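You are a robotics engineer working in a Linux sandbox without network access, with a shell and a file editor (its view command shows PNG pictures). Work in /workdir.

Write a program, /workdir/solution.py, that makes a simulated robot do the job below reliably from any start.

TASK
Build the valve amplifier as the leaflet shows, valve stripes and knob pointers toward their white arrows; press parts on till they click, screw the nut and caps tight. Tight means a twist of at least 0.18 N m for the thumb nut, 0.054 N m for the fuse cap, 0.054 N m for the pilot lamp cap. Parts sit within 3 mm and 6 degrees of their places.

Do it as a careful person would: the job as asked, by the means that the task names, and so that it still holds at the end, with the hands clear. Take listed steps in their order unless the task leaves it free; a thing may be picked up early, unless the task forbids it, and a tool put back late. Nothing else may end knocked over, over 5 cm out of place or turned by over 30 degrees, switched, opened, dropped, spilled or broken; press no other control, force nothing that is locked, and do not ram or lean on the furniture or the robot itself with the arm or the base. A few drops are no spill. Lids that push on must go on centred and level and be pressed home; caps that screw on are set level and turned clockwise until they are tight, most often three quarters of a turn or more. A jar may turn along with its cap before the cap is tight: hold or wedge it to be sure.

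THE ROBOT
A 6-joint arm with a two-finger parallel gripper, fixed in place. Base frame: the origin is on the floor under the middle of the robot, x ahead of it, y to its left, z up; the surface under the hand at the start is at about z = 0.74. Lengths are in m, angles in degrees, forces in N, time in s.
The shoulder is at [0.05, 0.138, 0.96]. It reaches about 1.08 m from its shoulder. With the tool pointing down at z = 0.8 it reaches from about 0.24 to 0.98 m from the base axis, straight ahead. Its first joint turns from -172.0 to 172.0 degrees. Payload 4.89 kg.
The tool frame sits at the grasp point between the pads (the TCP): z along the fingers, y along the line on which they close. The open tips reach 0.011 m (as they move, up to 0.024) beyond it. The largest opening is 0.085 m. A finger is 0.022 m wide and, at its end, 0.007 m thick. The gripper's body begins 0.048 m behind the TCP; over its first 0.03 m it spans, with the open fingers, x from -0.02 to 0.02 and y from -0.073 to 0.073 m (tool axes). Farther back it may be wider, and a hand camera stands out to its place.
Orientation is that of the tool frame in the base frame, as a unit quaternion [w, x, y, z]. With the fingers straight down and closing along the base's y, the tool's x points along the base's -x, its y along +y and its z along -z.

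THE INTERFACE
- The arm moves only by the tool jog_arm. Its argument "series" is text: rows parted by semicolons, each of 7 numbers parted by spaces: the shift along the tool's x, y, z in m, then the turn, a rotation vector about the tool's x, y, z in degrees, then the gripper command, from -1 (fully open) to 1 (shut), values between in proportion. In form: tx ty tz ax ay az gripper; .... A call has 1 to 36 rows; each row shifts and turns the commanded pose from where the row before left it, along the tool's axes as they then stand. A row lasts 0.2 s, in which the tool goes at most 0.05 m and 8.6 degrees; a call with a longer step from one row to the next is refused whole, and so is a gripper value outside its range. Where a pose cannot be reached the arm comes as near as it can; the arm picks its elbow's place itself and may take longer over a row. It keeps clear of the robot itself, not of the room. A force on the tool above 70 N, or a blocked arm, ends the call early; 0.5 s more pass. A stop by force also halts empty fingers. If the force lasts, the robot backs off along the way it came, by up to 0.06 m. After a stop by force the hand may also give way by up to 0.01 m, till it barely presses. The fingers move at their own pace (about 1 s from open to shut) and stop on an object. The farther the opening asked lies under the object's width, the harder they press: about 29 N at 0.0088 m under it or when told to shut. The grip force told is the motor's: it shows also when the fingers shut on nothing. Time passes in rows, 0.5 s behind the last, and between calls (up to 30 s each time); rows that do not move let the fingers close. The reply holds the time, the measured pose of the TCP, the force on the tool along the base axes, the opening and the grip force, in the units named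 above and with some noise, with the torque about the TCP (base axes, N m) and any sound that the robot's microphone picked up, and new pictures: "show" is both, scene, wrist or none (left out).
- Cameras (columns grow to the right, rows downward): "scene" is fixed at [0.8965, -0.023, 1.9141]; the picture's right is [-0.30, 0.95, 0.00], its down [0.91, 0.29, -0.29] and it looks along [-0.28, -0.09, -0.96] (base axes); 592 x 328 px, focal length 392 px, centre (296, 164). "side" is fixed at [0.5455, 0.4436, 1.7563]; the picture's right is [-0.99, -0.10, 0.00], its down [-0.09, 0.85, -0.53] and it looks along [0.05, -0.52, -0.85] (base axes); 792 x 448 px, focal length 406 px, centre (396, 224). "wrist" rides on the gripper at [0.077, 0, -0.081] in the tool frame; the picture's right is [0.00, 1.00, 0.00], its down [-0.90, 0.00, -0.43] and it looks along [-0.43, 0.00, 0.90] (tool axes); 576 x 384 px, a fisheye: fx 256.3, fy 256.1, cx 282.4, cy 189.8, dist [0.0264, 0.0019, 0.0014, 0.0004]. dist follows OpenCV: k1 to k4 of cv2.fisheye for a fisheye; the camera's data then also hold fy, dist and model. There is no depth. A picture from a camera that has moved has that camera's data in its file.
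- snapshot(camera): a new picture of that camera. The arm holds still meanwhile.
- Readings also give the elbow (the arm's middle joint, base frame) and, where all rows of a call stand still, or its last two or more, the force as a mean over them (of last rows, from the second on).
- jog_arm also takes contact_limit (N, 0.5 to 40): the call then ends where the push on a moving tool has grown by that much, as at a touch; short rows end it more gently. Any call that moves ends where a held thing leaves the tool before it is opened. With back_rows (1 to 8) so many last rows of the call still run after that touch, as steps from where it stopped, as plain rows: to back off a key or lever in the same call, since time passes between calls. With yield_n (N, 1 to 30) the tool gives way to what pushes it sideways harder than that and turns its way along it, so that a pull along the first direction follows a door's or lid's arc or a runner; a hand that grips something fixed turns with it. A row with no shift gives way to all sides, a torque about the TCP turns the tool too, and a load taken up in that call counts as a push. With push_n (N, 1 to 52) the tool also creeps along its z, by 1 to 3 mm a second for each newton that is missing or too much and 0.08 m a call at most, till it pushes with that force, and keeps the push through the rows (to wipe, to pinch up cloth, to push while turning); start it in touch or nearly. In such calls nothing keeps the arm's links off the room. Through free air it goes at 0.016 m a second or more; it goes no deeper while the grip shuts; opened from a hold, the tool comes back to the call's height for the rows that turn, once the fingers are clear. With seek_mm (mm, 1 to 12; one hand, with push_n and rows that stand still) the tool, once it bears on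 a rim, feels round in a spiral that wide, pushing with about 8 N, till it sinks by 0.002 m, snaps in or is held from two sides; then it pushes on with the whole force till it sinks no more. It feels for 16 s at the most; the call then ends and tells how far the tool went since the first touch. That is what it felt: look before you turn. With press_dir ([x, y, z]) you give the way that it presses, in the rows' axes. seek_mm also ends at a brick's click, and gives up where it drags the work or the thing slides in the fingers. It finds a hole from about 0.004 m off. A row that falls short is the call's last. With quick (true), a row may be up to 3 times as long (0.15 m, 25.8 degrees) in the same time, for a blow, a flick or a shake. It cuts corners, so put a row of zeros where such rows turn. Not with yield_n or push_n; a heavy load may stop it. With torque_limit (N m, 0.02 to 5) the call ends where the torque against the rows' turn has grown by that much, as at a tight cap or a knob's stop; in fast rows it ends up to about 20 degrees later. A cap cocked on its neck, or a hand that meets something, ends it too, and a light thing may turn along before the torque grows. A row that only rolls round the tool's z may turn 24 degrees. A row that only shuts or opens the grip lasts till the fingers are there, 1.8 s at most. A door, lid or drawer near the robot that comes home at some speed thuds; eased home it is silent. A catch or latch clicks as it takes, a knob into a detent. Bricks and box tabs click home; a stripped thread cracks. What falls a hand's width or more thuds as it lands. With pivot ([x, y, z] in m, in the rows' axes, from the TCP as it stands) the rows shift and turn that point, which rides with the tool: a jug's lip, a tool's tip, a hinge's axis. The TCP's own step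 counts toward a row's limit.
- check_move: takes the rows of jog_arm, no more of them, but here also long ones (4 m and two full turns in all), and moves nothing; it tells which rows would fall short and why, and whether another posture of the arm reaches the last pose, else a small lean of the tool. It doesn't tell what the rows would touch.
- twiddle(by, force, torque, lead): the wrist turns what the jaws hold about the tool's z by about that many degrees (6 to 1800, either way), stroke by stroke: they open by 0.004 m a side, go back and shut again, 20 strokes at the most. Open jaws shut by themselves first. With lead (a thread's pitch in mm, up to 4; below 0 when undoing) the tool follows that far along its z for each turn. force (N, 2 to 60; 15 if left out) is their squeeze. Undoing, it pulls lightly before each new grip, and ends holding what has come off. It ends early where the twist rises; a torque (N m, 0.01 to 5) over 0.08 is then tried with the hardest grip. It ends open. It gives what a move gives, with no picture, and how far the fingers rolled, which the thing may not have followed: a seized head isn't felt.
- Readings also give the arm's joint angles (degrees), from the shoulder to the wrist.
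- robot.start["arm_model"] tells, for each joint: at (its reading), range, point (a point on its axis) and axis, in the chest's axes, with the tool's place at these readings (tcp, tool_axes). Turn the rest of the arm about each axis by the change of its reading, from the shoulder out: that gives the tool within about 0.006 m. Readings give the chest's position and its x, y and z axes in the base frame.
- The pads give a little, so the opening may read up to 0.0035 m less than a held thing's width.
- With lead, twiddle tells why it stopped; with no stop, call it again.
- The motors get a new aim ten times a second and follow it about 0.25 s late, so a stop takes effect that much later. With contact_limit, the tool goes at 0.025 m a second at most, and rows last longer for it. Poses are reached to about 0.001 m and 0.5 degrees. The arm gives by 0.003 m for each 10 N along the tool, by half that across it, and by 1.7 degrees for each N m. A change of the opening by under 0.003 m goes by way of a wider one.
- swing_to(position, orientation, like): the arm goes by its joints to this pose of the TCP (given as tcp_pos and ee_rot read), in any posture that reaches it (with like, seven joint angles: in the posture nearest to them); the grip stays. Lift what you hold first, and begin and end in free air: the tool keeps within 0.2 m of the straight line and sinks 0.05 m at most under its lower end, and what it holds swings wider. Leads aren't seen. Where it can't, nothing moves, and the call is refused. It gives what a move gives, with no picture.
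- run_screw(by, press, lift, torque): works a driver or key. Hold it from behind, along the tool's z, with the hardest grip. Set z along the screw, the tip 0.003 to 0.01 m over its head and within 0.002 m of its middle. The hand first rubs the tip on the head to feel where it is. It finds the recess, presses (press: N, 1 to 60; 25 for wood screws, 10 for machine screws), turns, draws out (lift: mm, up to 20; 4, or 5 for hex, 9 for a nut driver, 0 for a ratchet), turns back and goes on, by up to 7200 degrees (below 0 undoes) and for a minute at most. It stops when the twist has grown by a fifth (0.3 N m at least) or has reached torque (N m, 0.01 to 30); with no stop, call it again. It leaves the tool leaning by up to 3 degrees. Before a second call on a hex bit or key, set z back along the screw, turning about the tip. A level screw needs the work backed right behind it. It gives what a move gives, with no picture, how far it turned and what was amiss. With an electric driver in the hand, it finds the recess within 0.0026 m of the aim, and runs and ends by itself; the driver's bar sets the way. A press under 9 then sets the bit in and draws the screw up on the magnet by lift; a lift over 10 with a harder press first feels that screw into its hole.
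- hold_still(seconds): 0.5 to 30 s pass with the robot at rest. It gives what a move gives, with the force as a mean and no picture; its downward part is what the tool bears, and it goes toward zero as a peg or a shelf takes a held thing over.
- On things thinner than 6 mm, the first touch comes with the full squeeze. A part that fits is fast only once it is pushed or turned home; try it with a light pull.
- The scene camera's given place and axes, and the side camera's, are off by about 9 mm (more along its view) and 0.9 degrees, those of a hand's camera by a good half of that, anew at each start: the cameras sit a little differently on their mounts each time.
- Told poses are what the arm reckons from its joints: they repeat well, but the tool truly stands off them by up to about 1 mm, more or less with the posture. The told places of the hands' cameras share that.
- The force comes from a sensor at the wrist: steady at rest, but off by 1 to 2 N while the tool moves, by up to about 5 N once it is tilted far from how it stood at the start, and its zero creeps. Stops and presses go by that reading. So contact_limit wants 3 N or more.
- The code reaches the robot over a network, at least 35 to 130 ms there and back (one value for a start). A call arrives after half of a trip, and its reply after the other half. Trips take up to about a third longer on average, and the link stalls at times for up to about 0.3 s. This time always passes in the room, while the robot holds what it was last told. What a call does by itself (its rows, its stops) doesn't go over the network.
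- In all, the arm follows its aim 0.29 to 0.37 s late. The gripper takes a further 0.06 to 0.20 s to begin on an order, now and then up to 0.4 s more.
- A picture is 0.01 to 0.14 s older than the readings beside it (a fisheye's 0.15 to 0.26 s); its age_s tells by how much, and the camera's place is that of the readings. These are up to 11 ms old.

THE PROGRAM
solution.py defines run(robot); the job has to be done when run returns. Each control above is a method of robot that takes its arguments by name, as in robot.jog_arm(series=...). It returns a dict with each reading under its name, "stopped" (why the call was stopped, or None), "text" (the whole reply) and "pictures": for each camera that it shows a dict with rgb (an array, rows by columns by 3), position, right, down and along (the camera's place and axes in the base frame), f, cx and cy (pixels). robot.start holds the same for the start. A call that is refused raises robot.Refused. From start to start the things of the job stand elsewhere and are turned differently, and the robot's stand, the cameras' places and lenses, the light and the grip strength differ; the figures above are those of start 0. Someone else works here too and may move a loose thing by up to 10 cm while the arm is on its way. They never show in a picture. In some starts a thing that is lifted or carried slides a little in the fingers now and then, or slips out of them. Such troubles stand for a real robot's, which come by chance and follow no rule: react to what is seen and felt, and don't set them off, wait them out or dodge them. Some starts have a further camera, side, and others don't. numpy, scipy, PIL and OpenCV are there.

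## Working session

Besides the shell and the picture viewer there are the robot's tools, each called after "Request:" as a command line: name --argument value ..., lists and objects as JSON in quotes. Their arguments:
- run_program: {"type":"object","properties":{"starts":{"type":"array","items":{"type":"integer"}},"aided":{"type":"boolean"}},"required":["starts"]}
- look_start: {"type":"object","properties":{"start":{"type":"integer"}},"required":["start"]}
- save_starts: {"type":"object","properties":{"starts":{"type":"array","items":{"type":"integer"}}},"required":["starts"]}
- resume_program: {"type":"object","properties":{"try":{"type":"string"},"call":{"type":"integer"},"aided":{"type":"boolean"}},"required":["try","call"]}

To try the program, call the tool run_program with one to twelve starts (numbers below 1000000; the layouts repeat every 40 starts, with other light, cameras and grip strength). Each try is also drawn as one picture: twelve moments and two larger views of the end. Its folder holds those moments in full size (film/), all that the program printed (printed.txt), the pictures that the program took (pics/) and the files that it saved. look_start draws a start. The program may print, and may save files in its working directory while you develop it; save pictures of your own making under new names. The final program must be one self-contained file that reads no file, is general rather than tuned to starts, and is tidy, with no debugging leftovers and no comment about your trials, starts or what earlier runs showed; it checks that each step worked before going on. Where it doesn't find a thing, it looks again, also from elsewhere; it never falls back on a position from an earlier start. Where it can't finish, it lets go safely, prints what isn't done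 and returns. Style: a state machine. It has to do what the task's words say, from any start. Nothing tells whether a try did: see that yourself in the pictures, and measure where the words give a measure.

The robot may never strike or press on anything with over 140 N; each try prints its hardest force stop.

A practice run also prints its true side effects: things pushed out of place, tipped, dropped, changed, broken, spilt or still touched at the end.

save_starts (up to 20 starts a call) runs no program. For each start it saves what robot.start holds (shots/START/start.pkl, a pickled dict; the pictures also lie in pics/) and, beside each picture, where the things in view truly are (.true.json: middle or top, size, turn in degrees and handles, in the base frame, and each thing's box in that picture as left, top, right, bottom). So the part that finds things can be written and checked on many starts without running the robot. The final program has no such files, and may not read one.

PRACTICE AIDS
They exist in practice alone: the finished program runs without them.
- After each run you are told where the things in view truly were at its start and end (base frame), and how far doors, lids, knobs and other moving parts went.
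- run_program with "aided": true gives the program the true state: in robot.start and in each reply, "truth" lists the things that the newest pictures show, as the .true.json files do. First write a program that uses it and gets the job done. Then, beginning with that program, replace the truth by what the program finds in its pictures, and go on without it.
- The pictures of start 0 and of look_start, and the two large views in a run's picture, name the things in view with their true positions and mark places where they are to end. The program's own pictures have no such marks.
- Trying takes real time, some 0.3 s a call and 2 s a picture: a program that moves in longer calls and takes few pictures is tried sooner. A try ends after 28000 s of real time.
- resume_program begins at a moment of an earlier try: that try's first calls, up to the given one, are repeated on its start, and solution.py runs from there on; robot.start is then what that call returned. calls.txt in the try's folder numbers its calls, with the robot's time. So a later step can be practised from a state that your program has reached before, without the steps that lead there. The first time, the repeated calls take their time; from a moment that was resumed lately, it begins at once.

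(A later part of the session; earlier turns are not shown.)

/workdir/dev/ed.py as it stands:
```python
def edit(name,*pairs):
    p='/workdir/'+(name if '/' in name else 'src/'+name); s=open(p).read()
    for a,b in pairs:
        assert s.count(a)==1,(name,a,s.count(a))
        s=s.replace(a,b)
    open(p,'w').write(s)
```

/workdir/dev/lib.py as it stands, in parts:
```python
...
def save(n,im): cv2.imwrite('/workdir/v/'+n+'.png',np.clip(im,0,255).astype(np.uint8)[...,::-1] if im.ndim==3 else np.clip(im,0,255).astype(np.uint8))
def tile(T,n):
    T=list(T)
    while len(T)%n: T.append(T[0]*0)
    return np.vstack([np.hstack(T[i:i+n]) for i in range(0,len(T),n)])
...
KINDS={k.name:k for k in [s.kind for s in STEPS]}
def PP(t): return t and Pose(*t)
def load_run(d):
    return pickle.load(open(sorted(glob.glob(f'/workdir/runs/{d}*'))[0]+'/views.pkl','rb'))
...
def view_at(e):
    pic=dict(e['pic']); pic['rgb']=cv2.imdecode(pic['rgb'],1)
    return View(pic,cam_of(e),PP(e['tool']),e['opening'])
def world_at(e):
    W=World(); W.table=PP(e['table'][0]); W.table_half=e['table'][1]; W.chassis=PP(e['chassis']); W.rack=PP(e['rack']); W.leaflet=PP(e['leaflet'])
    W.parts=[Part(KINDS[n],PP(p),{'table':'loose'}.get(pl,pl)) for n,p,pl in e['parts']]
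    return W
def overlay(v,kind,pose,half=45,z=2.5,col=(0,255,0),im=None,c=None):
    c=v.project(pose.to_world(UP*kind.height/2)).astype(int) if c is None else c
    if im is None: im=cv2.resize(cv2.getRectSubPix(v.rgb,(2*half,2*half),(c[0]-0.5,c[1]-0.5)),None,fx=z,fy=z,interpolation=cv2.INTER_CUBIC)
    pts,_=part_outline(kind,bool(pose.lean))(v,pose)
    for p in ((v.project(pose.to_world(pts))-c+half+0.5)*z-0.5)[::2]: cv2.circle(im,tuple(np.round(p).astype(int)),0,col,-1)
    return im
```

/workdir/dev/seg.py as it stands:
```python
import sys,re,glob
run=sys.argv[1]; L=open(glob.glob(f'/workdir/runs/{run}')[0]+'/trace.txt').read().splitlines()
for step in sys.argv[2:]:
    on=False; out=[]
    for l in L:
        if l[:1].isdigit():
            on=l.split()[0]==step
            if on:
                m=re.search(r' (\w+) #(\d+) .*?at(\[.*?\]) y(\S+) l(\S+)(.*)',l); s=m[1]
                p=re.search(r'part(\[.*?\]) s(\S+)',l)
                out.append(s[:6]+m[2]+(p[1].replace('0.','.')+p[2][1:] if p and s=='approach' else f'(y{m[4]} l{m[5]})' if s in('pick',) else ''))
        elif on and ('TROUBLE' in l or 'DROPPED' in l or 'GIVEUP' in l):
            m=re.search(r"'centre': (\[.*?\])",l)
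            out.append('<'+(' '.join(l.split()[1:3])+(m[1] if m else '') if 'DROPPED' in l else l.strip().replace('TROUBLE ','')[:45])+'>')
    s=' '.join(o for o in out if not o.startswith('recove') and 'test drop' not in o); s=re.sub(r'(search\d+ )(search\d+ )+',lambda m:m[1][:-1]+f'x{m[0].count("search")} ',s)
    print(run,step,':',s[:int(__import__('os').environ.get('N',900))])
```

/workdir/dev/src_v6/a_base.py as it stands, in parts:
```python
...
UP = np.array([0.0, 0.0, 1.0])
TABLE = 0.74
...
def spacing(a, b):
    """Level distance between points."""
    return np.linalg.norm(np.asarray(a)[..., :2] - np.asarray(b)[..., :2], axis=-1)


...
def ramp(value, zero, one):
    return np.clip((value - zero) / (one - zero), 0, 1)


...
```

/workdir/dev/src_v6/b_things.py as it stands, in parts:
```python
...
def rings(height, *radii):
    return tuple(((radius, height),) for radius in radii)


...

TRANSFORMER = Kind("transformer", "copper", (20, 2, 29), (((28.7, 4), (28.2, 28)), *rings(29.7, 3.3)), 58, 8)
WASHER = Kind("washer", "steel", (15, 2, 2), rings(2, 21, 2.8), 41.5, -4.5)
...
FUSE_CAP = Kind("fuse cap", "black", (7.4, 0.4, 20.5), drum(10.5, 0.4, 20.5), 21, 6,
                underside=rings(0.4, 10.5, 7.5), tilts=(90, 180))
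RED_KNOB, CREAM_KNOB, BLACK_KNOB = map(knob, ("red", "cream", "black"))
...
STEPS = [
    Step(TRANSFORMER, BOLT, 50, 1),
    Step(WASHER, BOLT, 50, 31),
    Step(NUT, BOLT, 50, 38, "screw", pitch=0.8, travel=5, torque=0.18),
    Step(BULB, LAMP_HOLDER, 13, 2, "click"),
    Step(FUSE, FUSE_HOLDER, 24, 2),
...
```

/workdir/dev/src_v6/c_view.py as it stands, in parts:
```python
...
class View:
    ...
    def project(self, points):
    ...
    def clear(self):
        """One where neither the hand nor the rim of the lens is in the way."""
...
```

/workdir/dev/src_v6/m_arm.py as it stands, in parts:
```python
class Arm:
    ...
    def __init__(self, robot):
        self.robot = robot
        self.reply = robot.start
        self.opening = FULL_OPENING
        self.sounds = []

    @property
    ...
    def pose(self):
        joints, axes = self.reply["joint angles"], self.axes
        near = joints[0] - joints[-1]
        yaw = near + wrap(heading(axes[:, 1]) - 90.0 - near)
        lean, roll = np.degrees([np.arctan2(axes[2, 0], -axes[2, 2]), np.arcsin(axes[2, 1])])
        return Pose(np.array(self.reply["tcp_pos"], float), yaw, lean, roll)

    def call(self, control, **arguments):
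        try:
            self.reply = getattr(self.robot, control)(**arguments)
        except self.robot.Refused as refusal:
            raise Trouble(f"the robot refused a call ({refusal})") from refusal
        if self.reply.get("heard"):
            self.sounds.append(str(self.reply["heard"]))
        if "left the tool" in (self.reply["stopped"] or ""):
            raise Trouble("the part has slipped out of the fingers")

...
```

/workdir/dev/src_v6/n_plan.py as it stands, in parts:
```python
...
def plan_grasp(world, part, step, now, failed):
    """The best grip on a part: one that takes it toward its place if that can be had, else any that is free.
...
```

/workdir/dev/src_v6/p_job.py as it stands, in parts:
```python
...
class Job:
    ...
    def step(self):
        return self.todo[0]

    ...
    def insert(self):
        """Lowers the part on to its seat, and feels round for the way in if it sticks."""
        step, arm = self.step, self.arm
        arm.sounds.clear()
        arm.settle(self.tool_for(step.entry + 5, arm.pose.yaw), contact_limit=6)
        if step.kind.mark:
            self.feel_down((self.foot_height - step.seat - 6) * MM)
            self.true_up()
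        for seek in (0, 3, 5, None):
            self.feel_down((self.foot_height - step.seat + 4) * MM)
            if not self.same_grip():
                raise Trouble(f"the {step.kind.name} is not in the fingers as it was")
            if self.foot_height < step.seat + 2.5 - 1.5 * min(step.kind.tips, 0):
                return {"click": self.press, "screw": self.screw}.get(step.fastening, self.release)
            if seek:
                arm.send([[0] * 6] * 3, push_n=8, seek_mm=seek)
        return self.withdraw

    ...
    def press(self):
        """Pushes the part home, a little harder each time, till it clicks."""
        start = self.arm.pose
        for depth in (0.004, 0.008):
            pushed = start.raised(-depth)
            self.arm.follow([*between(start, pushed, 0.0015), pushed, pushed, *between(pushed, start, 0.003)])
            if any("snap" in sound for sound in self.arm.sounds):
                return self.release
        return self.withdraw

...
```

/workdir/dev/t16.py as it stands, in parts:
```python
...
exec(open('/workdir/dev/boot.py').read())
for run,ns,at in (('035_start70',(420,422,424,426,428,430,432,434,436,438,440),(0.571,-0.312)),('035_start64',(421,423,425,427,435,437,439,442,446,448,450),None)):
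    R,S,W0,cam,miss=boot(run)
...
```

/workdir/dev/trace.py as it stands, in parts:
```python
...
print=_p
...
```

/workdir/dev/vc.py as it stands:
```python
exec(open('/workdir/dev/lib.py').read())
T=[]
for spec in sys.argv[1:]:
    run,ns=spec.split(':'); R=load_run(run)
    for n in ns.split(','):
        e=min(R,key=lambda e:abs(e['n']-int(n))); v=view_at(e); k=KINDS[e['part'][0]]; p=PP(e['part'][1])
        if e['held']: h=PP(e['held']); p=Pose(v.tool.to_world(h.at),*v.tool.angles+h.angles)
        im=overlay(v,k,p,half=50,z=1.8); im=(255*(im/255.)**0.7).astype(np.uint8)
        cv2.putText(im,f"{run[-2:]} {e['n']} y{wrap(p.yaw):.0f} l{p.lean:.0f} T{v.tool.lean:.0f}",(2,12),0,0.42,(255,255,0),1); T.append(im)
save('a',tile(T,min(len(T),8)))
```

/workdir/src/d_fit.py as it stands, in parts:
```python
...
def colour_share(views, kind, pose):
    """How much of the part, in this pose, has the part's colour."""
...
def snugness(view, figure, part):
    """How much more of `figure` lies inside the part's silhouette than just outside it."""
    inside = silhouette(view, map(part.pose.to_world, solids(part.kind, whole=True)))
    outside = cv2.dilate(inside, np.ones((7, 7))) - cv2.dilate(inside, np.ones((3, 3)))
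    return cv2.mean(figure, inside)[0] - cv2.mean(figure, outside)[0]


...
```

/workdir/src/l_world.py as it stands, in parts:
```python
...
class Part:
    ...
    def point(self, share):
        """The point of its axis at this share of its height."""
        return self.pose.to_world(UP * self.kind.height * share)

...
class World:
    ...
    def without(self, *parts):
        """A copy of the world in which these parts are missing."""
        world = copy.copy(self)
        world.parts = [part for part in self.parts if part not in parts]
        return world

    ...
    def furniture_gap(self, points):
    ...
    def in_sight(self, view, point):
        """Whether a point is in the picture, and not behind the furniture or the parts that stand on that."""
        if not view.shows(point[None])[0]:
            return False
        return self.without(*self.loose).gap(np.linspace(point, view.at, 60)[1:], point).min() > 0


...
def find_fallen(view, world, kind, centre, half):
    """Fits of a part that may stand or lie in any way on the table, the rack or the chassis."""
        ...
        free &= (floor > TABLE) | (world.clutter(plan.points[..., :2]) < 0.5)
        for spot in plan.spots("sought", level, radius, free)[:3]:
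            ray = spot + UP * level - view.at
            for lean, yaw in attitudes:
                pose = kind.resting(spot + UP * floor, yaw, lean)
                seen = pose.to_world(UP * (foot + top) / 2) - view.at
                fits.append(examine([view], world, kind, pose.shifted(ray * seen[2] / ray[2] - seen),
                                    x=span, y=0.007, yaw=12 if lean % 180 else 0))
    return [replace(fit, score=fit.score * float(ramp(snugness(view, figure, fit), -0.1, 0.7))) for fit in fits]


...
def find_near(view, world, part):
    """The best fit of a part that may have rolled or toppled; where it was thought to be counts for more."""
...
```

Request:
run_program --starts '[70,67,64,57,62,68,72]' --aided true

```text
start 70: the program ran to its end; ended at 1483 s after 625 calls; force stops 0; side effects: none; picture: runs/036_start70/film.png
truly, at the start (base frame, m): amplifier chassis middle [0.613, -0.135, 0.793], turned -90.0 degrees; ring transformer middle [0.647, -0.348, 0.755], turned -84.0 degrees; clamping washer middle [0.496, 0.189, 0.773], turned -60.0 degrees; fuse middle [0.528, 0.134, 0.768], turned -60.0 degrees; rectifier valve middle [0.463, 0.244, 0.802], turned -40.0 degrees; power valve middle [0.554, 0.223, 0.794], turned -75.0 degrees; power valve middle [0.522, 0.278, 0.794], turned -30.0 degrees; small valve middle [0.619, 0.113, 0.783], turned -85.0 degrees; small valve middle [0.561, 0.078, 0.783], turned -50.0 degrees; valve shield middle [0.492, -0.485, 0.772], turned 164.0 degrees; valve shield middle [0.807, -0.604, 0.772], turned 177.0 degrees; can capacitor middle [0.822, -0.478, 0.765], turned 163.0 degrees; can capacitor middle [0.739, -0.346, 0.765], turned -143.0 degrees; red knob middle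 [0.482, -0.38, 0.75], turned -167.0 degrees; cream knob middle [0.564, -0.399, 0.75], turned -126.0 degrees; cream knob middle [0.572, -0.454, 0.75], turned -114.0 degrees
truly, at the end (base frame, m): amplifier chassis middle [0.612, -0.135, 0.793], turned -90.0 degrees; ring transformer middle [0.671, -0.02, 0.812], turned -26.0 degrees; clamping washer middle [0.67, -0.02, 0.828], turned -62.0 degrees; fuse middle [0.528, 0.134, 0.768], turned -60.0 degrees; rectifier valve middle [0.463, 0.244, 0.802], turned -40.0 degrees; power valve middle [0.554, 0.223, 0.794], turned -75.0 degrees; power valve middle [0.522, 0.278, 0.794], turned -30.0 degrees; small valve middle [0.61, -0.259, 0.821], turned -90.0 degrees; small valve middle [0.61, -0.191, 0.821], turned -90.0 degrees; valve shield middle [0.526, -0.649, 0.76], turned 90.0 degrees; valve shield middle [0.61, -0.191, 0.829], turned 177.0 degrees; can capacitor middle [0.61, -0.127, 0.821], turned -104.0 degrees; can capacitor middle [0.608, -0.067, 0.821], turned -15.0 degrees; red knob middle [0.544, -0.08, 0.81], turned -89.0 degrees; cream knob middle [0.544, -0.2, 0.81], turned -90.0 degrees; cream knob middle [0.594, -0.483, 0.75], turned -161.0 degrees
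5tran:0z15 ok, 7thum:? ok, 8lamp:? ok, 9fuse:? FAIL, 10red :95z68 ok, 11crea:0z71 FAIL, 12crea:0z10 ok, 13blac:95z12 FAIL, 14capa:90z15 ok, 15capa:90z15 ok, 18shie:90z20 ok, 19nodrop FAIL
left 0 []

start 67: the program ran to its end; ended at 1471 s after 638 calls; force stops 0; side effects: none; picture: runs/036_start67/film.png
truly, at the start (base frame, m): amplifier chassis middle [0.712, -0.061, 0.793], turned -175.0 degrees; ring transformer middle [0.793, -0.241, 0.755], turned 16.0 degrees; clamping washer middle [0.586, 0.289, 0.773], turned -79.0 degrees; fuse middle [0.598, 0.226, 0.768], turned -79.0 degrees; rectifier valve middle [0.574, 0.352, 0.802], turned -59.0 degrees; power valve middle [0.653, 0.302, 0.794], turned -94.0 degrees; power valve middle [0.64, 0.365, 0.794], turned -49.0 degrees; small valve middle [0.678, 0.177, 0.783], turned -104.0 degrees; small valve middle [0.611, 0.164, 0.783], turned -69.0 degrees; valve shield middle [0.716, -0.53, 0.772], turned -62.0 degrees; valve shield middle [0.71, -0.242, 0.772], turned -23.0 degrees; can capacitor middle [0.834, -0.405, 0.765], turned 51.0 degrees; can capacitor middle [0.479, -0.238, 0.765], turned 88.0 degrees; red knob middle [0.873, -0.227, 0.75], turned 113.0 degrees; cream knob middle [0.534, -0.374, 0.75], turned 180.0 degrees; cream knob middle [0.867, -0.292, 0.75], turned 30.0 degrees
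truly, at the end (base frame, m): amplifier chassis middle [0.711, -0.06, 0.793], turned -175.0 degrees; ring transformer middle [0.831, -0.107, 0.812], turned 57.0 degrees; clamping washer middle [0.831, -0.107, 0.828], turned -125.0 degrees; fuse middle [0.598, 0.226, 0.768], turned -79.0 degrees; rectifier valve middle [0.574, 0.352, 0.802], turned -59.0 degrees; power valve middle [0.653, 0.302, 0.794], turned -94.0 degrees; power valve middle [0.64, 0.365, 0.794], turned -49.0 degrees; small valve middle [0.588, -0.07, 0.821], turned -174.0 degrees; small valve middle [0.655, -0.064, 0.821], turned -175.0 degrees; valve shield middle [0.588, -0.07, 0.829], turned -115.0 degrees; valve shield middle [0.655, -0.064, 0.829], turned -28.0 degrees; can capacitor middle [0.719, -0.058, 0.821], turned 111.0 degrees; can capacitor middle [0.779, -0.05, 0.821], turned 90.0 degrees; red knob middle [0.76, 0.012, 0.81], turned -174.0 degrees; cream knob middle [0.7, 0.007, 0.81], turned -174.0 degrees; cream knob middle [0.64, 0.001, 0.81], turned -174.0 degrees
5tran:0z72 ok, 7thum:? ok, 8lamp:? ok, 9fuse:? ok, 10red :0z10 ok, 11crea:0z66 ok, 12crea:0z10 ok, 13blac:? ok, 14capa:90z15 ok, 15capa:90z15 ok, 18shie:90z20 ok, 19shie:90z20 ok
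left 0 []

start 64: the program ran to its end; ended at 1367 s after 598 calls; force stops 0; side effects: none; picture: runs/036_start64/film.png
truly, at the start (base frame, m): amplifier chassis middle [0.589, -0.2, 0.793], turned -9.0 degrees; ring transformer middle [0.779, -0.382, 0.755], turned 55.0 degrees; clamping washer middle [0.593, 0.109, 0.773], turned -94.0 degrees; fuse middle [0.588, 0.045, 0.768], turned -94.0 degrees; rectifier valve middle [0.598, 0.173, 0.802], turned -74.0 degrees; power valve middle [0.661, 0.104, 0.794], turned -109.0 degrees; power valve middle [0.666, 0.168, 0.794], turned -64.0 degrees; small valve middle [0.651, -0.024, 0.783], turned -119.0 degrees; small valve middle [0.583, -0.019, 0.783], turned -84.0 degrees; valve shield middle [0.909, -0.529, 0.772], turned 47.0 degrees; valve shield middle [0.785, -0.592, 0.772], turned 148.0 degrees; can capacitor middle [0.718, -0.574, 0.765], turned -14.0 degrees; can capacitor middle [0.575, -0.392, 0.765], turned 37.0 degrees; red knob middle [0.572, -0.513, 0.75], turned 39.0 degrees; cream knob middle [0.695, -0.689, 0.75], turned 77.0 degrees; cream knob middle [0.778, -0.506, 0.75], turned -59.0 degrees
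truly, at the end (base frame, m): amplifier chassis middle [0.588, -0.2, 0.793], turned -9.0 degrees; ring transformer middle [0.485, -0.123, 0.812], turned 138.0 degrees; clamping washer middle [0.484, -0.124, 0.828], turned -77.0 degrees; fuse middle [0.588, 0.045, 0.768], turned -94.0 degrees; rectifier valve middle [0.598, 0.173, 0.802], turned -74.0 degrees; power valve middle [0.661, 0.104, 0.794], turned -109.0 degrees; power valve middle [0.666, 0.168, 0.794], turned -64.0 degrees; small valve middle [0.71, -0.221, 0.821], turned -10.0 degrees; small valve middle [0.643, -0.21, 0.821], turned -10.0 degrees; valve shield middle [0.71, -0.221, 0.829], turned 40.0 degrees; valve shield middle [0.643, -0.21, 0.829], turned 140.0 degrees; can capacitor middle [0.58, -0.2, 0.821], turned 22.0 degrees; can capacitor middle [0.521, -0.193, 0.821], turned -52.0 degrees; red knob middle [0.523, -0.258, 0.81], turned -10.0 degrees; cream knob middle [0.642, -0.277, 0.81], turned -11.0 degrees; cream knob middle [0.582, -0.267, 0.81], turned -9.0 degrees
5tran:0z83 ok, 7thum:? ok, 8lamp:? ok, 9fuse:? ok, 10red :0z71 ok, 11crea:0z10 ok, 12crea:0z10 ok, 13blac:? FAIL, 14capa:172z83 ok, 15capa:83z82 ok, 18shie:90z20 ok, 19shie:? ok
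left 0 []

start 57: the program ran to its end; ended at 1533 s after 656 calls; force stops 0; side effects: va shield on the floor; picture: runs/036_start57/film.png
truly, at the start (base frame, m): amplifier chassis middle [0.509, -0.117, 0.793], turned 0.0 degrees; ring transformer middle [0.568, -0.571, 0.755], turned 125.0 degrees; clamping washer middle [0.463, 0.191, 0.773], turned -98.0 degrees; fuse middle [0.454, 0.128, 0.768], turned -98.0 degrees; rectifier valve middle [0.472, 0.255, 0.802], turned -78.0 degrees; power valve middle [0.53, 0.182, 0.794], turned -113.0 degrees; power valve middle [0.539, 0.245, 0.794], turned -68.0 degrees; small valve middle [0.512, 0.055, 0.783], turned -123.0 degrees; small valve middle [0.445, 0.065, 0.783], turned -88.0 degrees; valve shield middle [0.486, -0.306, 0.772], turned -159.0 degrees; valve shield middle [0.724, -0.405, 0.772], turned -79.0 degrees; can capacitor middle [0.688, -0.689, 0.765], turned -112.0 degrees; can capacitor middle [0.656, -0.269, 0.765], turned 80.0 degrees; red knob middle [0.517, -0.372, 0.75], turned -34.0 degrees; cream knob middle [0.578, -0.314, 0.75], turned 51.0 degrees; cream knob middle [0.79, -0.48, 0.75], turned -13.0 degrees
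truly, at the end (base frame, m): amplifier chassis middle [0.509, -0.117, 0.793], turned 0.0 degrees; ring transformer middle [0.394, -0.059, 0.812], turned 13.0 degrees; clamping washer middle [0.394, -0.059, 0.828], turned -147.0 degrees; fuse middle [0.454, 0.128, 0.768], turned -98.0 degrees; rectifier valve middle [0.472, 0.255, 0.802], turned -78.0 degrees; power valve middle [0.53, 0.182, 0.794], turned -113.0 degrees; power valve middle [0.539, 0.245, 0.794], turned -68.0 degrees; small valve middle [0.633, -0.119, 0.821], turned 1.0 degrees; small valve middle [0.565, -0.119, 0.821], turned 0.0 degrees; valve shield middle [0.565, -0.119, 0.829], turned 180.0 degrees; valve shield middle [0.29, -0.324, 0.02], turned 127.0 degrees; can capacitor middle [0.501, -0.119, 0.821], turned 37.0 degrees; can capacitor middle [0.441, -0.121, 0.821], turned 172.0 degrees; red knob middle [0.454, -0.185, 0.81], turned -1.0 degrees; cream knob middle [0.514, -0.185, 0.81], turned 0.0 degrees; cream knob middle [0.574, -0.185, 0.81], turned 4.0 degrees
5tran:180z15 ok, 7thum:? ok, 8lamp:? ok, 9fuse:? ok, 10red :0z10 ok, 11crea:0z66 ok, 12crea:16z77 ok, 13blac:? ok, 14capa:80z82 ok, 15capa:0z82 ok, 18shie:0z88 ok, 19shie:90z20 FAIL
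left 0 []

start 62: the program ran to its end; ended at 1420 s after 623 calls; force stops 0; side effects: none; picture: runs/036_start62/film.png
truly, at the start (base frame, m): amplifier chassis middle [0.532, -0.101, 0.793], turned -13.0 degrees; ring transformer middle [0.545, -0.46, 0.755], turned 158.0 degrees; clamping washer middle [0.459, 0.237, 0.773], turned -77.0 degrees; fuse middle [0.474, 0.175, 0.768], turned -77.0 degrees; rectifier valve middle [0.445, 0.3, 0.802], turned -57.0 degrees; power valve middle [0.525, 0.253, 0.794], turned -92.0 degrees; power valve middle [0.511, 0.315, 0.794], turned -47.0 degrees; small valve middle [0.554, 0.128, 0.783], turned -102.0 degrees; small valve middle [0.488, 0.113, 0.783], turned -67.0 degrees; valve shield middle [0.627, -0.617, 0.772], turned -82.0 degrees; valve shield middle [0.775, -0.528, 0.772], turned 18.0 degrees; can capacitor middle [0.525, -0.619, 0.765], turned 163.0 degrees; can capacitor middle [0.323, -0.374, 0.765], turned -113.0 degrees; red knob middle [0.658, -0.518, 0.75], turned 68.0 degrees; cream knob middle [0.464, -0.567, 0.75], turned 75.0 degrees; cream knob middle [0.548, -0.299, 0.75], turned -158.0 degrees
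truly, at the end (base frame, m): amplifier chassis middle [0.531, -0.1, 0.793], turned -13.0 degrees; ring transformer middle [0.409, 0.133, 0.768], turned -159.0 degrees; clamping washer middle [0.46, 0.237, 0.773], turned -77.0 degrees; fuse middle [0.475, 0.175, 0.768], turned -77.0 degrees; rectifier valve middle [0.445, 0.3, 0.802], turned -57.0 degrees; power valve middle [0.526, 0.253, 0.794], turned -92.0 degrees; power valve middle [0.511, 0.315, 0.794], turned -47.0 degrees; small valve middle [0.652, -0.13, 0.821], turned -13.0 degrees; small valve middle [0.585, -0.115, 0.821], turned -13.0 degrees; valve shield middle [0.585, -0.115, 0.829], turned -74.0 degrees; valve shield middle [0.652, -0.13, 0.829], turned 33.0 degrees; can capacitor middle [0.523, -0.101, 0.821], turned -31.0 degrees; can capacitor middle [0.464, -0.089, 0.821], turned -96.0 degrees; red knob middle [0.463, -0.155, 0.81], turned -14.0 degrees; cream knob middle [0.58, -0.181, 0.81], turned -13.0 degrees; cream knob middle [0.521, -0.168, 0.81], turned -12.0 degrees
5tran:90z29 FAIL, 8lamp:? ok, 9fuse:? ok, 10red :0z10 ok, 11crea:0z10 ok, 12crea:0z10 ok, 13blac:? ok, 14capa:0z82 ok, 15capa:90z15 ok, 18shie:0z32 ok, 19shie:90z20 ok
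left 0 []

start 68: the program ran to its end; ended at 1729 s after 726 calls; force stops 0; side effects: none; picture: runs/036_start68/film.png
truly, at the start (base frame, m): amplifier chassis middle [0.788, -0.141, 0.793], turned -84.0 degrees; ring transformer middle [0.543, -0.473, 0.755], turned 119.0 degrees; clamping washer middle [0.739, 0.239, 0.773], turned -87.0 degrees; fuse middle [0.742, 0.175, 0.768], turned -87.0 degrees; rectifier valve middle [0.737, 0.303, 0.802], turned -67.0 degrees; power valve middle [0.807, 0.242, 0.794], turned -102.0 degrees; power valve middle [0.805, 0.306, 0.794], turned -57.0 degrees; small valve middle [0.813, 0.114, 0.783], turned -112.0 degrees; small valve middle [0.745, 0.111, 0.783], turned -77.0 degrees; valve shield middle [0.942, -0.543, 0.772], turned -125.0 degrees; valve shield middle [0.955, -0.472, 0.772], turned 21.0 degrees; can capacitor middle [0.591, -0.381, 0.765], turned 116.0 degrees; can capacitor middle [0.821, -0.501, 0.765], turned 162.0 degrees; red knob middle [0.617, -0.612, 0.75], turned 113.0 degrees; cream knob middle [0.582, -0.136, 0.75], turned 48.0 degrees; cream knob middle [0.7, -0.433, 0.75], turned 91.0 degrees
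truly, at the end (base frame, m): amplifier chassis middle [0.788, -0.141, 0.793], turned -84.0 degrees; ring transformer middle [0.834, -0.021, 0.812], turned 154.0 degrees; clamping washer middle [0.833, -0.02, 0.828], turned -62.0 degrees; fuse middle [0.742, 0.175, 0.768], turned -88.0 degrees; rectifier valve middle [0.737, 0.303, 0.802], turned -68.0 degrees; power valve middle [0.808, 0.242, 0.794], turned -103.0 degrees; power valve middle [0.805, 0.306, 0.794], turned -58.0 degrees; small valve middle [0.799, -0.265, 0.821], turned -84.0 degrees; small valve middle [0.792, -0.197, 0.821], turned -84.0 degrees; valve shield middle [0.799, -0.265, 0.829], turned -143.0 degrees; valve shield middle [0.792, -0.197, 0.829], turned 15.0 degrees; can capacitor middle [0.777, -0.074, 0.821], turned -66.0 degrees; can capacitor middle [0.785, -0.133, 0.821], turned 144.0 degrees; red knob middle [0.714, -0.093, 0.81], turned -83.0 degrees; cream knob middle [0.721, -0.153, 0.81], turned -84.0 degrees; cream knob middle [0.727, -0.213, 0.81], turned -85.0 degrees
5tran:0z15 ok, 7thum:? ok, 8lamp:? ok, 9fuse:? ok, 10red :95z68 ok, 11crea:0z71 ok, 12crea:95z12 ok, 13blac:? ok, 14capa:90z71 ok, 15capa:90z15 ok, 18shie:? ok, 19shie:90z20 ok
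left 0 []

start 72: the program ran to its end; ended at 1283 s after 528 calls; force stops 0; side effects: patch orange b was pushed out of place; picture: runs/036_start72/film.png
truly, at the start (base frame, m): amplifier chassis middle [0.629, -0.071, 0.793], turned -88.0 degrees; ring transformer middle [0.382, -0.22, 0.755], turned 173.0 degrees; clamping washer middle [0.471, 0.268, 0.773], turned -70.0 degrees; fuse middle [0.493, 0.208, 0.768], turned -70.0 degrees; rectifier valve middle [0.449, 0.328, 0.802], turned -50.0 degrees; power valve middle [0.535, 0.291, 0.794], turned -85.0 degrees; power valve middle [0.513, 0.351, 0.794], turned -40.0 degrees; small valve middle [0.578, 0.17, 0.783], turned -95.0 degrees; small valve middle [0.514, 0.147, 0.783], turned -60.0 degrees; valve shield middle [0.547, -0.463, 0.772], turned -86.0 degrees; valve shield middle [0.769, -0.421, 0.772], turned 33.0 degrees; can capacitor middle [0.501, -0.531, 0.765], turned -66.0 degrees; can capacitor middle [0.597, -0.536, 0.765], turned -176.0 degrees; red knob middle [0.366, -0.423, 0.75], turned 59.0 degrees; cream knob middle [0.453, -0.021, 0.75], turned 132.0 degrees; cream knob middle [0.481, -0.132, 0.75], turned -23.0 degrees
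truly, at the end (base frame, m): amplifier chassis middle [0.628, -0.071, 0.793], turned -88.0 degrees; ring transformer middle [0.754, 0.452, 0.768], turned -104.0 degrees; clamping washer middle [0.471, 0.268, 0.773], turned -70.0 degrees; fuse middle [0.493, 0.208, 0.768], turned -70.0 degrees; rectifier valve middle [0.449, 0.328, 0.802], turned -50.0 degrees; power valve middle [0.535, 0.291, 0.794], turned -85.0 degrees; power valve middle [0.513, 0.351, 0.794], turned -40.0 degrees; small valve middle [0.631, -0.195, 0.821], turned -87.0 degrees; small valve middle [0.628, -0.127, 0.821], turned -88.0 degrees; valve shield middle [0.628, -0.127, 0.829], turned -92.0 degrees; valve shield middle [0.631, -0.195, 0.829], turned -20.0 degrees; can capacitor middle [0.621, -0.003, 0.821], turned 35.0 degrees; can capacitor middle [0.625, -0.063, 0.821], turned 162.0 degrees; red knob middle [0.557, -0.019, 0.81], turned -88.0 degrees; cream knob middle [0.56, -0.079, 0.81], turned -88.0 degrees; cream knob middle [0.563, -0.139, 0.81], turned -87.0 degrees
5tran:20z80 FAIL, 8lamp:? ok, 9fuse:? ok, 10red :0z10 ok, 11crea:0z10 ok, 12crea:10z68 ok, 13blac:? ok, 14capa:90z15 ok, 15capa:0z25 ok, 18shie:0z32 ok, 19shie:90z20 ok
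left 0 []
```

```bash
cd /workdir && N=900 python3 dev/seg.py 036_start70 9 11 13 19; N=900 python3 dev/seg.py 036_start64 13;  N=900 python3 dev/seg.py 036_start62 5; N=500 python3 dev/seg.py 036_start72 5
```

```text
036_start70 9 : approa183[.565 -.336 .740].68 pick185(y76 l-0) aim189 <9fuse:? None> search194x2 approa198[.587 -.296 .750].50 approa200[.662 -.496 .740].57 approa202[.830 -.340 .740].46 make_r202 <there is no room to grip the fuse cap> search204x11 finish222 <GIVEUP>
036_start70 11 : approa274[.563 -.399 .740].62 approa276[.563 -.398 .740].62 pick278(y-31 l-0) aim283 <11crea:0z71 {'name':[0.545, -0.141, 0.811]> search288 approa290[.542 -.139 .806].62 pick292(y-14 l-0) aim298 insert300 withdr312 withdr313 withdr314 withdr315 aim316 insert318 withdr327 withdr328 finish328 <GIVEUP>
036_start70 13 : approa365[.488 -.532 .740].60 approa367[.663 -.496 .740].57 pick369(y-94 l0) aim373 <13blac:95z12 {'name':[0.569, -0.313, 0.752]> search378x2 approa382[.559 -.294 .754].25 make_r382 <there is no room to grip the black knob> search384x3 approa390[.577 -.309 .754].33 make_r390 <there is no room to grip the black knob> search392x3 approa398[.654 -.293 .754].28 make_r398 <there is no room to grip the black knob> search400x5 finish408 <GIVEUP>
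036_start70 19 : search590x4 approa598[.799 .009 .760].30 pick600(y-16 l-0) <the fingers did not close on the shield> approa605[.801 .010 .760].54 search607x9 finish623 <GIVEUP>
036_start64 13 : approa304[.470 -.569 .740].56 pick306(y-58 l0) aim312 <13blac:? None> search317 approa319[.663 -.345 .754].22 search321x2 approa325[.666 -.052 .760].23 search327x9 approa345[.665 -.314 .754].33 make_r345 <there is no room to grip the black knob> search347 finish347 <GIVEUP>
036_start62 5 : survey0 calibr13 take_s29 approa29[.545 -.458 .740].78 pick31(y81 l-0) aim36 <5tran:90z29 {'name':[0.412, 0.138, 0.769]> search41 approa43[.423 .140 .740].24 pick45(y7 l0) <the fingers did not close on the transformer> approa52[.426 .131 .740].26 pick54(y7 l-0) <the fingers did not close on the transformer> search59 approa61[.413 .133 .740].33 pick63(y16 l0) <the fingers did not close on the transformer> search69x2 approa73[.408 .133 .740].36 pick75(y39 l-0) <the fingers did not close on the transformer> search80x2 approa84[.409 .134 .740].39 pick86(y38 l-0) <the fingers did not close on the transformer> search93 approa95[.414 .134 .740].35 pick97(y17 l-0) <the fingers did not close on the transformer> search104x13 finish128 <GIVEUP>
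036_start72 5 : survey0 calibr13 take_s29 approa29[.382 -.221 .740].75 pick31(y84 l0) aim36 <5tran:20z80 {'name':[0.649, 0.01, 0.82]> search41 approa43[.651 .008 .796].38 pick45(y4 l-0) aim51 insert53 withdr62 aim63 aim65 insert67 withdr76 set_do77 approa84[.695 .200 .740].37 pick86(y-14 l-0) aim92 insert94 withdr101 withdr102 withdr103 withdr104 finish104 <GIVEUP>
```

```bash
cd /workdir && python3 dev/vc.py 036_start70:200,292,300,318,384,392,400 036_start64:321,347 036_start62:45,63,97 036_start72:45,53,86,94; awk '/^11 cream knob insert #300/,/GIVEUP/' runs/036_start70/trace.txt | cut -c1-150 | head -60
```

```text
11 cream knob insert #300 t695 r549 at[0.545 -0.140 0.857] y-3 l-0 w22.0 h30.6 held[-1.6 0.3 -30.7]
      settle n3 e[0.5 0.4 -0.2] 0.1 0.0
      #304 jog F[-0.1 0.0 0.9] w22.0 h20.8 row 3: touch 
      down 10.8 went[0.0 -0.1 0.0]
      measure_held d[-0.0 -0.5 0.0] yaw0.0 lean0.0,0.0 s0.52
      mark 4.0 c0.60
      #307 jog F[-0.1 0.1 0.7] w22.0 h20.8 row 3: touch 
      down 20.8 went[0.0 0.0 0.0]
      #308 jog F[-0.1 0.0 1.0] w22.0 h20.8 row 3: touch 
      down 20.8 went[0.0 0.0 0.0]
      #309 jog seek F[-0.5 -0.6 0.6] w22.0 h8.8 row 3: it sank and bears again, or is held from two sides touch=[-0.0035, 0.0002, -0.0117] heard=snap
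      #310 jog F[-0.2 -0.5 0.9] w22.0 h8.8 row 3: touch 
      down 8.8 went[-0.2 0.0 0.0]
      #311 jog seek F[1.2 0.0 0.8] w22.0 h8.7 row 3: it sank and bears again, or is held from two sides touch=[-0.0002, 0.0, 0.0]
      #312 jog F[0.7 -0.2 0.4] w22.0 h8.7 row 3: touch 
      down 8.7 went[0.0 0.0 0.0]
11 cream knob withdraw #312 t719 r590 at[0.542 -0.140 0.836] y-4 l-1 w22.0 h8.7 held[-1.6 -0.2 -30.7]
      #313 jog F[-0.6 -0.2 0.0] w22.0 h8.7 row 3: touch 
11 cream knob withdraw #313 t720 r592 at[0.542 -0.140 0.836] y-4 l-1 w22.0 h8.7 held[-1.6 -0.2 -30.7]
      #314 jog F[-0.6 -0.1 0.2] w22.0 h8.9 row 3: touch 
11 cream knob withdraw #314 t721 r595 at[0.542 -0.140 0.836] y-4 l-1 w22.0 h8.9 held[-1.6 -0.2 -30.7]
      #315 jog F[-0.9 0.2 0.1] w22.0 h8.9 row 3: touch 
11 cream knob withdraw #315 t722 r597 at[0.542 -0.140 0.836] y-4 l-1 w22.0 h8.9 held[-1.6 -0.2 -30.7]
      #316 jog F[0.1 -0.2 -0.3] w22.0 h24.4  heard=pop
11 cream knob aim #316 t725 r600 at[0.541 -0.140 0.851] y-4 l-1 w22.0 h24.4 held[-1.6 -0.2 -30.7]
      measure_held d[0.2 0.0 0.0] yaw0.0 lean0.0,0.0 s0.46
      mark 3.6 c0.55
      measure_held d[1.9 0.2 -2.6] yaw0.0 lean0.0,0.0 s0.56
      mark 3.7 c0.52
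      measure_held d[2.3 -0.0 -3.4] yaw0.0 lean0.7,0.0 s0.56
      mark 3.7 c0.56
      relocate d[-0.4 0.0 0.0] yaw0.01
11 cream knob insert #318 t728 r603 at[0.546 -0.140 0.857] y-4 l-0 w22.0 h29.8 held[-1.5 -0.2 -30.7]
      settle n1 e[-0.1 -0.2 0.5] 0.0 -0.0
      #320 jog F[0.1 0.0 1.4] w22.0 h21.1 row 3: touch 
      down 11.5 went[0.1 -0.1 -0.4]
      measure_held d[-0.3 0.4 -0.0] yaw0.0 lean0.0,0.0 s0.50
      mark 3.4 c0.57
      #322 jog F[-0.2 -0.1 1.4] w22.0 h21.1 row 3: touch 
      down 21.1 went[-0.1 0.0 0.0]
      #323 jog F[-0.1 0.1 1.2] w22.0 h21.1 row 3: touch 
      down 21.1 went[0.0 0.0 0.0]
      #324 jog seek F[-0.1 -0.1 1.3] w22.0 h9.0 row 3: it sank and bears again, or is held from two sides touch=[-0.003, 0.0005, -0.0116] heard=snap
      #325 jog F[0.2 0.0 0.9] w22.0 h9.0 row 3: touch 
      down 9.0 went[-0.1 0.0 0.0]
      #326 jog seek F[-0.4 0.0 0.6] w22.0 h9.0 row 3: it sank and bears again, or is held from two sides touch=[-0.0001, 0.0, 0.0]
      #327 jog F[0.1 0.1 0.8] w22.0 h9.0 row 3: touch 
      down 9.0 went[0.0 0.0 0.0]
11 cream knob withdraw #327 t748 r636 at[0.542 -0.140 0.836] y-3 l-1 w22.0 h9.0 held[-1.8 0.3 -30.7]
      #328 jog F[-0.7 0.6 1.0] w22.0 h9.0 row 4: touch 
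11 cream knob withdraw #328 t749 r638 at[0.541 -0.140 0.836] y-3 l-1 w22.0 h9.0 held[-1.8 0.3 -30.7]
11 cream knob finish #328 t749 r638 at[0.541 -0.140 0.836] y-3 l-1 w22.0 h9.0 held[-1.8 0.3 -30.7]
   GIVEUP
```

View /workdir/v/a.png

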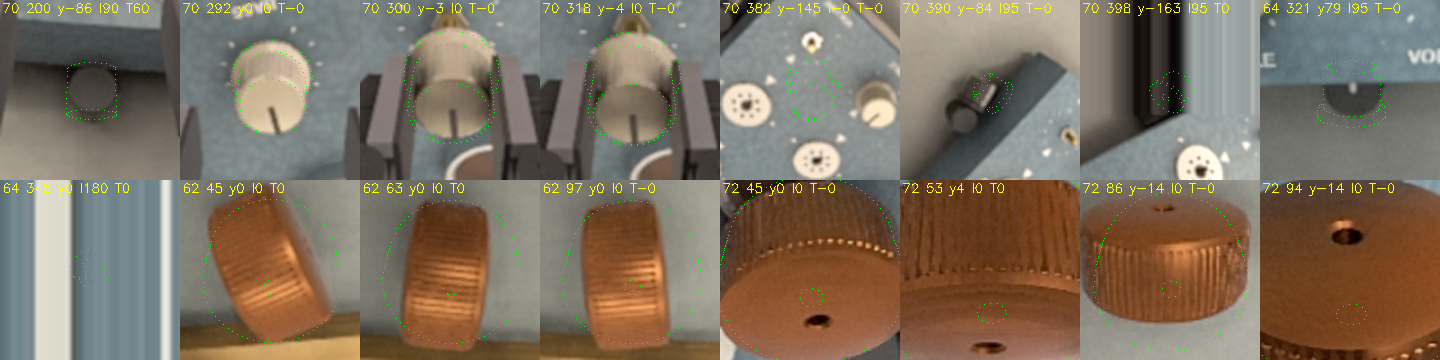

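```bash
cd /workdir && cat > /tmp/e.py <<'E'
exec(open('/workdir/dev/ed.py').read())
edit('b_things.py',("""(((28.7, 4), (28.2, 28)), *rings(29.7, 3.3)), 58, 8)""","""(((28.7, 4), (28.2, 28)), *rings(29.7, 3.3)), 58, 8,
                   underside=(((27, 0.5), (28.7, 4)), *rings(0, 3.3)), tilts=(90,))"""))
edit('l_world.py',("""    return [replace(fit, score=fit.score * float(ramp(snugness(view, figure, fit), -0.1, 0.7))) for fit in fits]
""","""    for fit in fits:
        room = world.furniture_gap(fit.point(0.5)) / min(kind.radius, kind.height / 2)
        fit.score *= float(ramp(snugness(view, figure, fit), -0.1, 0.7) * ramp(room, -1.0, 0.8))
    return fits
"""))
edit('p_job.py',("""            if self.foot_height < step.seat + 2.5 - 1.5 * min(step.kind.tips, 0):
""","""            if self.foot_height < step.seat + (7 if arm.clicked else 2.5) - 1.5 * min(step.kind.tips, 0):
"""),("""            if any("snap" in sound for sound in self.arm.sounds):
""","""            if self.arm.clicked:
"""),("""        arm.sounds.clear()
""","""        arm.clicked = False
"""))
edit('m_arm.py',("""        self.sounds = []
""","""        self.clicked = False   # a part has been heard to click home, and not to come off again
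"""),("""        if self.reply.get("heard"):
            self.sounds.append(str(self.reply["heard"]))
""","""        heard = str(self.reply.get("heard"))
        self.clicked = "snap" in heard or self.clicked and "pop" not in heard
"""))
E
python3 /tmp/e.py && ./build.sh && grep -n sounds src/*.py dev/trace.py; grep -ho "heard=.*" runs/03[0-6]*/trace.txt | sort | uniq -c | sort -rn | head -20
cat > dev/t18.py <<'E'
exec(open('/workdir/dev/lib.py').read())
T=[]
for spec in sys.argv[1:]:
    run,ns=spec.split(':'); R=load_run(run)
    for n in ns.split(','):
        e=min(R,key=lambda e:abs(e['n']-int(n))); v=view_at(e); W=world_at(e); W.clutter=lambda p:np.zeros(p.shape[:-1])
        k=KINDS[e['part'][0]]; p=PP(e['part'][1])
        part=min(W.parts,key=lambda q:spacing(q.pose.at,p.at)); part.fallen=True
        f=find_near(v,W,part)
        print(run,e['n'],k.name,f and (round(f.score,2),f.pose.lean,round(f.pose.yaw),f.point(.5).round(3)), f and bool(plan_grasp(W.without(part),f,next(s for s in STEPS if s.kind is k),v.tool,())))
        im=overlay(v,k,f.pose if f else p,half=50,z=1.8); T.append((255*(im/255.)**0.7).astype(np.uint8))
save('a',tile(T,min(len(T),8)))
E
python3 dev/t18.py 036_start62:45,63,97,75 036_start72:45,86 036_start64:321 036_start70:200
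```

```text
    555 heard=snap
    110 heard=thud
     13 heard=pop
      1 heard=thud, thud
036_start62 45 transformer (0.46, np.float64(90.0), 122, array([0.413, 0.139, 0.769])) True
036_start62 63 transformer (0.42, np.float64(90.0), 100, array([0.41 , 0.129, 0.769])) True
036_start62 97 transformer (0.47, np.float64(90.0), 115, array([0.41 , 0.132, 0.769])) True
036_start62 75 transformer (0.52, np.float64(90.0), 288, array([0.408, 0.133, 0.769])) True
036_start72 45 transformer (0.37, np.float64(0.0), 0, array([0.652, 0.011, 0.811])) True
036_start72 86 transformer (0.52, np.float64(90.0), 347, array([0.68 , 0.201, 0.769])) True
036_start64 321 black knob None None
036_start70 200 fuse cap None None
```

View /workdir/v/a.png

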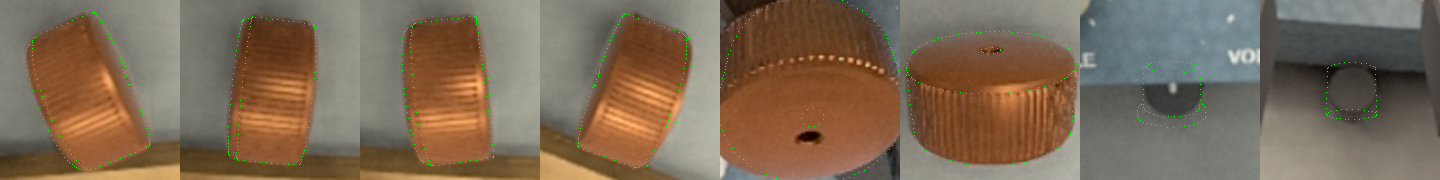

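```bash
cd /workdir && cat > dev/t19.py <<'E'
exec(open('/workdir/dev/lib.py').read())
T=[]
_sn=snugness; LOG={}
def snugness(view,figure,fit):
    s=_sn(view,figure,fit); LOG[id(fit)]=(fit.score,s,colour_share([view],fit.kind,fit.pose)); LOG['fig']=figure; return s
for run,kind,at,lo,hi in (('036_start70',FUSE_CAP,(0.585,-0.30),190,222),('036_start64',BLACK_KNOB,(0.664,-0.325),313,347),('035_start70',BLACK_KNOB,(0.571,-0.312),414,440),('035_start64',BLACK_KNOB,(0.665,-0.325),415,452)):
    R=load_run(run); p=np.array([*at,TABLE])
    for e in R:
        if not lo<e['n']<=hi: continue
        v=view_at(e); W=world_at(e); W.clutter=lambda p:np.zeros(p.shape[:-1])
        W.parts=[q for q in W.parts if q.place!='hand' and spacing(q.point(.5),p)>0.03]
        if not W.in_sight(v,p+UP*0.02) or np.linalg.norm(v.at-p)>0.42: continue
        F=[f for f in find_fallen(v,W,kind,p,0.06) if spacing(f.point(.5),p)<0.03]
        if not F: print(run,e['n'],'none'); continue
        b=max(F,key=lambda f:f.score); u=max((f for f in F if not f.pose.lean),key=lambda f:f.score,default=b)
        d=lambda f:f'{f.score:.2f} l{f.pose.lean:.0f} {f.point(.5)[:2].round(3)} e%.2f sn%.2f c%.2f'%LOG[id(f)]
        print(run[:3],run[-2:],e['n'],d(b),'|',d(u))
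        im=overlay(v,kind,b.pose,half=24,z=3.5,col=(255,0,0)); c=v.project(b.point(.5)).astype(int)
        im=overlay(v,kind,u.pose,half=24,z=3.5,im=im,c=c); im=(255*(im/255.)**0.6).astype(np.uint8)
        cv2.putText(im,f"{run[-2:]} {e['n']}",(2,12),0,0.42,(255,255,0),1); T.append(im)
save('a',tile(T,min(len(T),9)))
E
python3 dev/t19.py
```

```text
036 70 198 0.50 l90 [ 0.588 -0.307] e0.52 sn0.68 c0.64 | 0.44 l0 [ 0.589 -0.308] e0.44 sn0.74 c0.61
036 70 200 0.08 l90 [ 0.564 -0.308] e0.24 sn0.16 c0.24 | 0.03 l0 [ 0.608 -0.303] e0.14 sn0.08 c0.34
036 70 206 0.46 l90 [ 0.592 -0.305] e0.53 sn0.58 c0.70 | 0.23 l0 [ 0.601 -0.306] e0.39 sn0.37 c0.97
036 70 210 0.05 l90 [ 0.574 -0.306] e0.23 sn0.07 c0.62 | 0.01 l0 [ 0.608 -0.306] e0.23 sn-0.05 c0.61
036 64 319 0.20 l95 [ 0.665 -0.333] e0.29 sn0.46 c0.58 | 0.19 l0 [ 0.665 -0.333] e0.33 sn0.38 c0.66
036 64 323 0.27 l180 [ 0.662 -0.336] e0.50 sn0.33 c0.53 | 0.19 l0 [ 0.662 -0.334] e0.34 sn0.36 c0.44
036 64 337 0.18 l0 [ 0.665 -0.333] e0.38 sn0.27 c0.53 | 0.18 l0 [ 0.665 -0.333] e0.38 sn0.27 c0.53
036 64 345 0.33 l95 [ 0.664 -0.324] e0.48 sn0.46 c0.79 | 0.25 l0 [ 0.666 -0.334] e0.38 sn0.43 c0.86
035 70 420 0.13 l95 [ 0.569 -0.313] e0.21 sn0.41 c0.52 | 0.13 l0 [ 0.57  -0.313] e0.24 sn0.32 c0.41
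035 70 422 0.35 l180 [ 0.566 -0.313] e0.40 sn0.60 c0.56 | 0.15 l0 [ 0.578 -0.307] e0.22 sn0.44 c0.33
035 70 428 0.14 l95 [ 0.558 -0.306] e0.28 sn0.29 c0.59 | 0.04 l0 [ 0.552 -0.303] e0.21 sn0.04 c0.54
035 70 430 0.33 l180 [ 0.566 -0.311] e0.38 sn0.61 c0.53 | 0.08 l0 [ 0.551 -0.305] e0.30 sn0.11 c0.50
035 64 421 0.19 l95 [ 0.667 -0.336] e0.33 sn0.36 c0.55 | 0.17 l0 [ 0.664 -0.333] e0.33 sn0.30 c0.63
035 64 423 0.07 l95 [ 0.664 -0.327] e0.18 sn0.23 c0.26 | 0.04 l0 [ 0.658 -0.315] e0.16 sn0.25 c0.29
035 64 427 0.27 l95 [ 0.665 -0.329] e0.38 sn0.45 c0.52 | 0.20 l0 [ 0.665 -0.333] e0.40 sn0.31 c0.51
035 64 440 0.22 l0 [ 0.665 -0.334] e0.42 sn0.31 c0.54 | 0.22 l0 [ 0.665 -0.334] e0.42 sn0.31 c0.54
035 64 442 0.28 l180 [ 0.666 -0.332] e0.42 sn0.44 c0.66 | 0.25 l0 [ 0.665 -0.335] e0.43 sn0.37 c0.65
035 64 444 0.17 l180 [ 0.664 -0.342] e0.36 sn0.29 c0.53 | 0.15 l0 [ 0.665 -0.337] e0.27 sn0.34 c0.47
```

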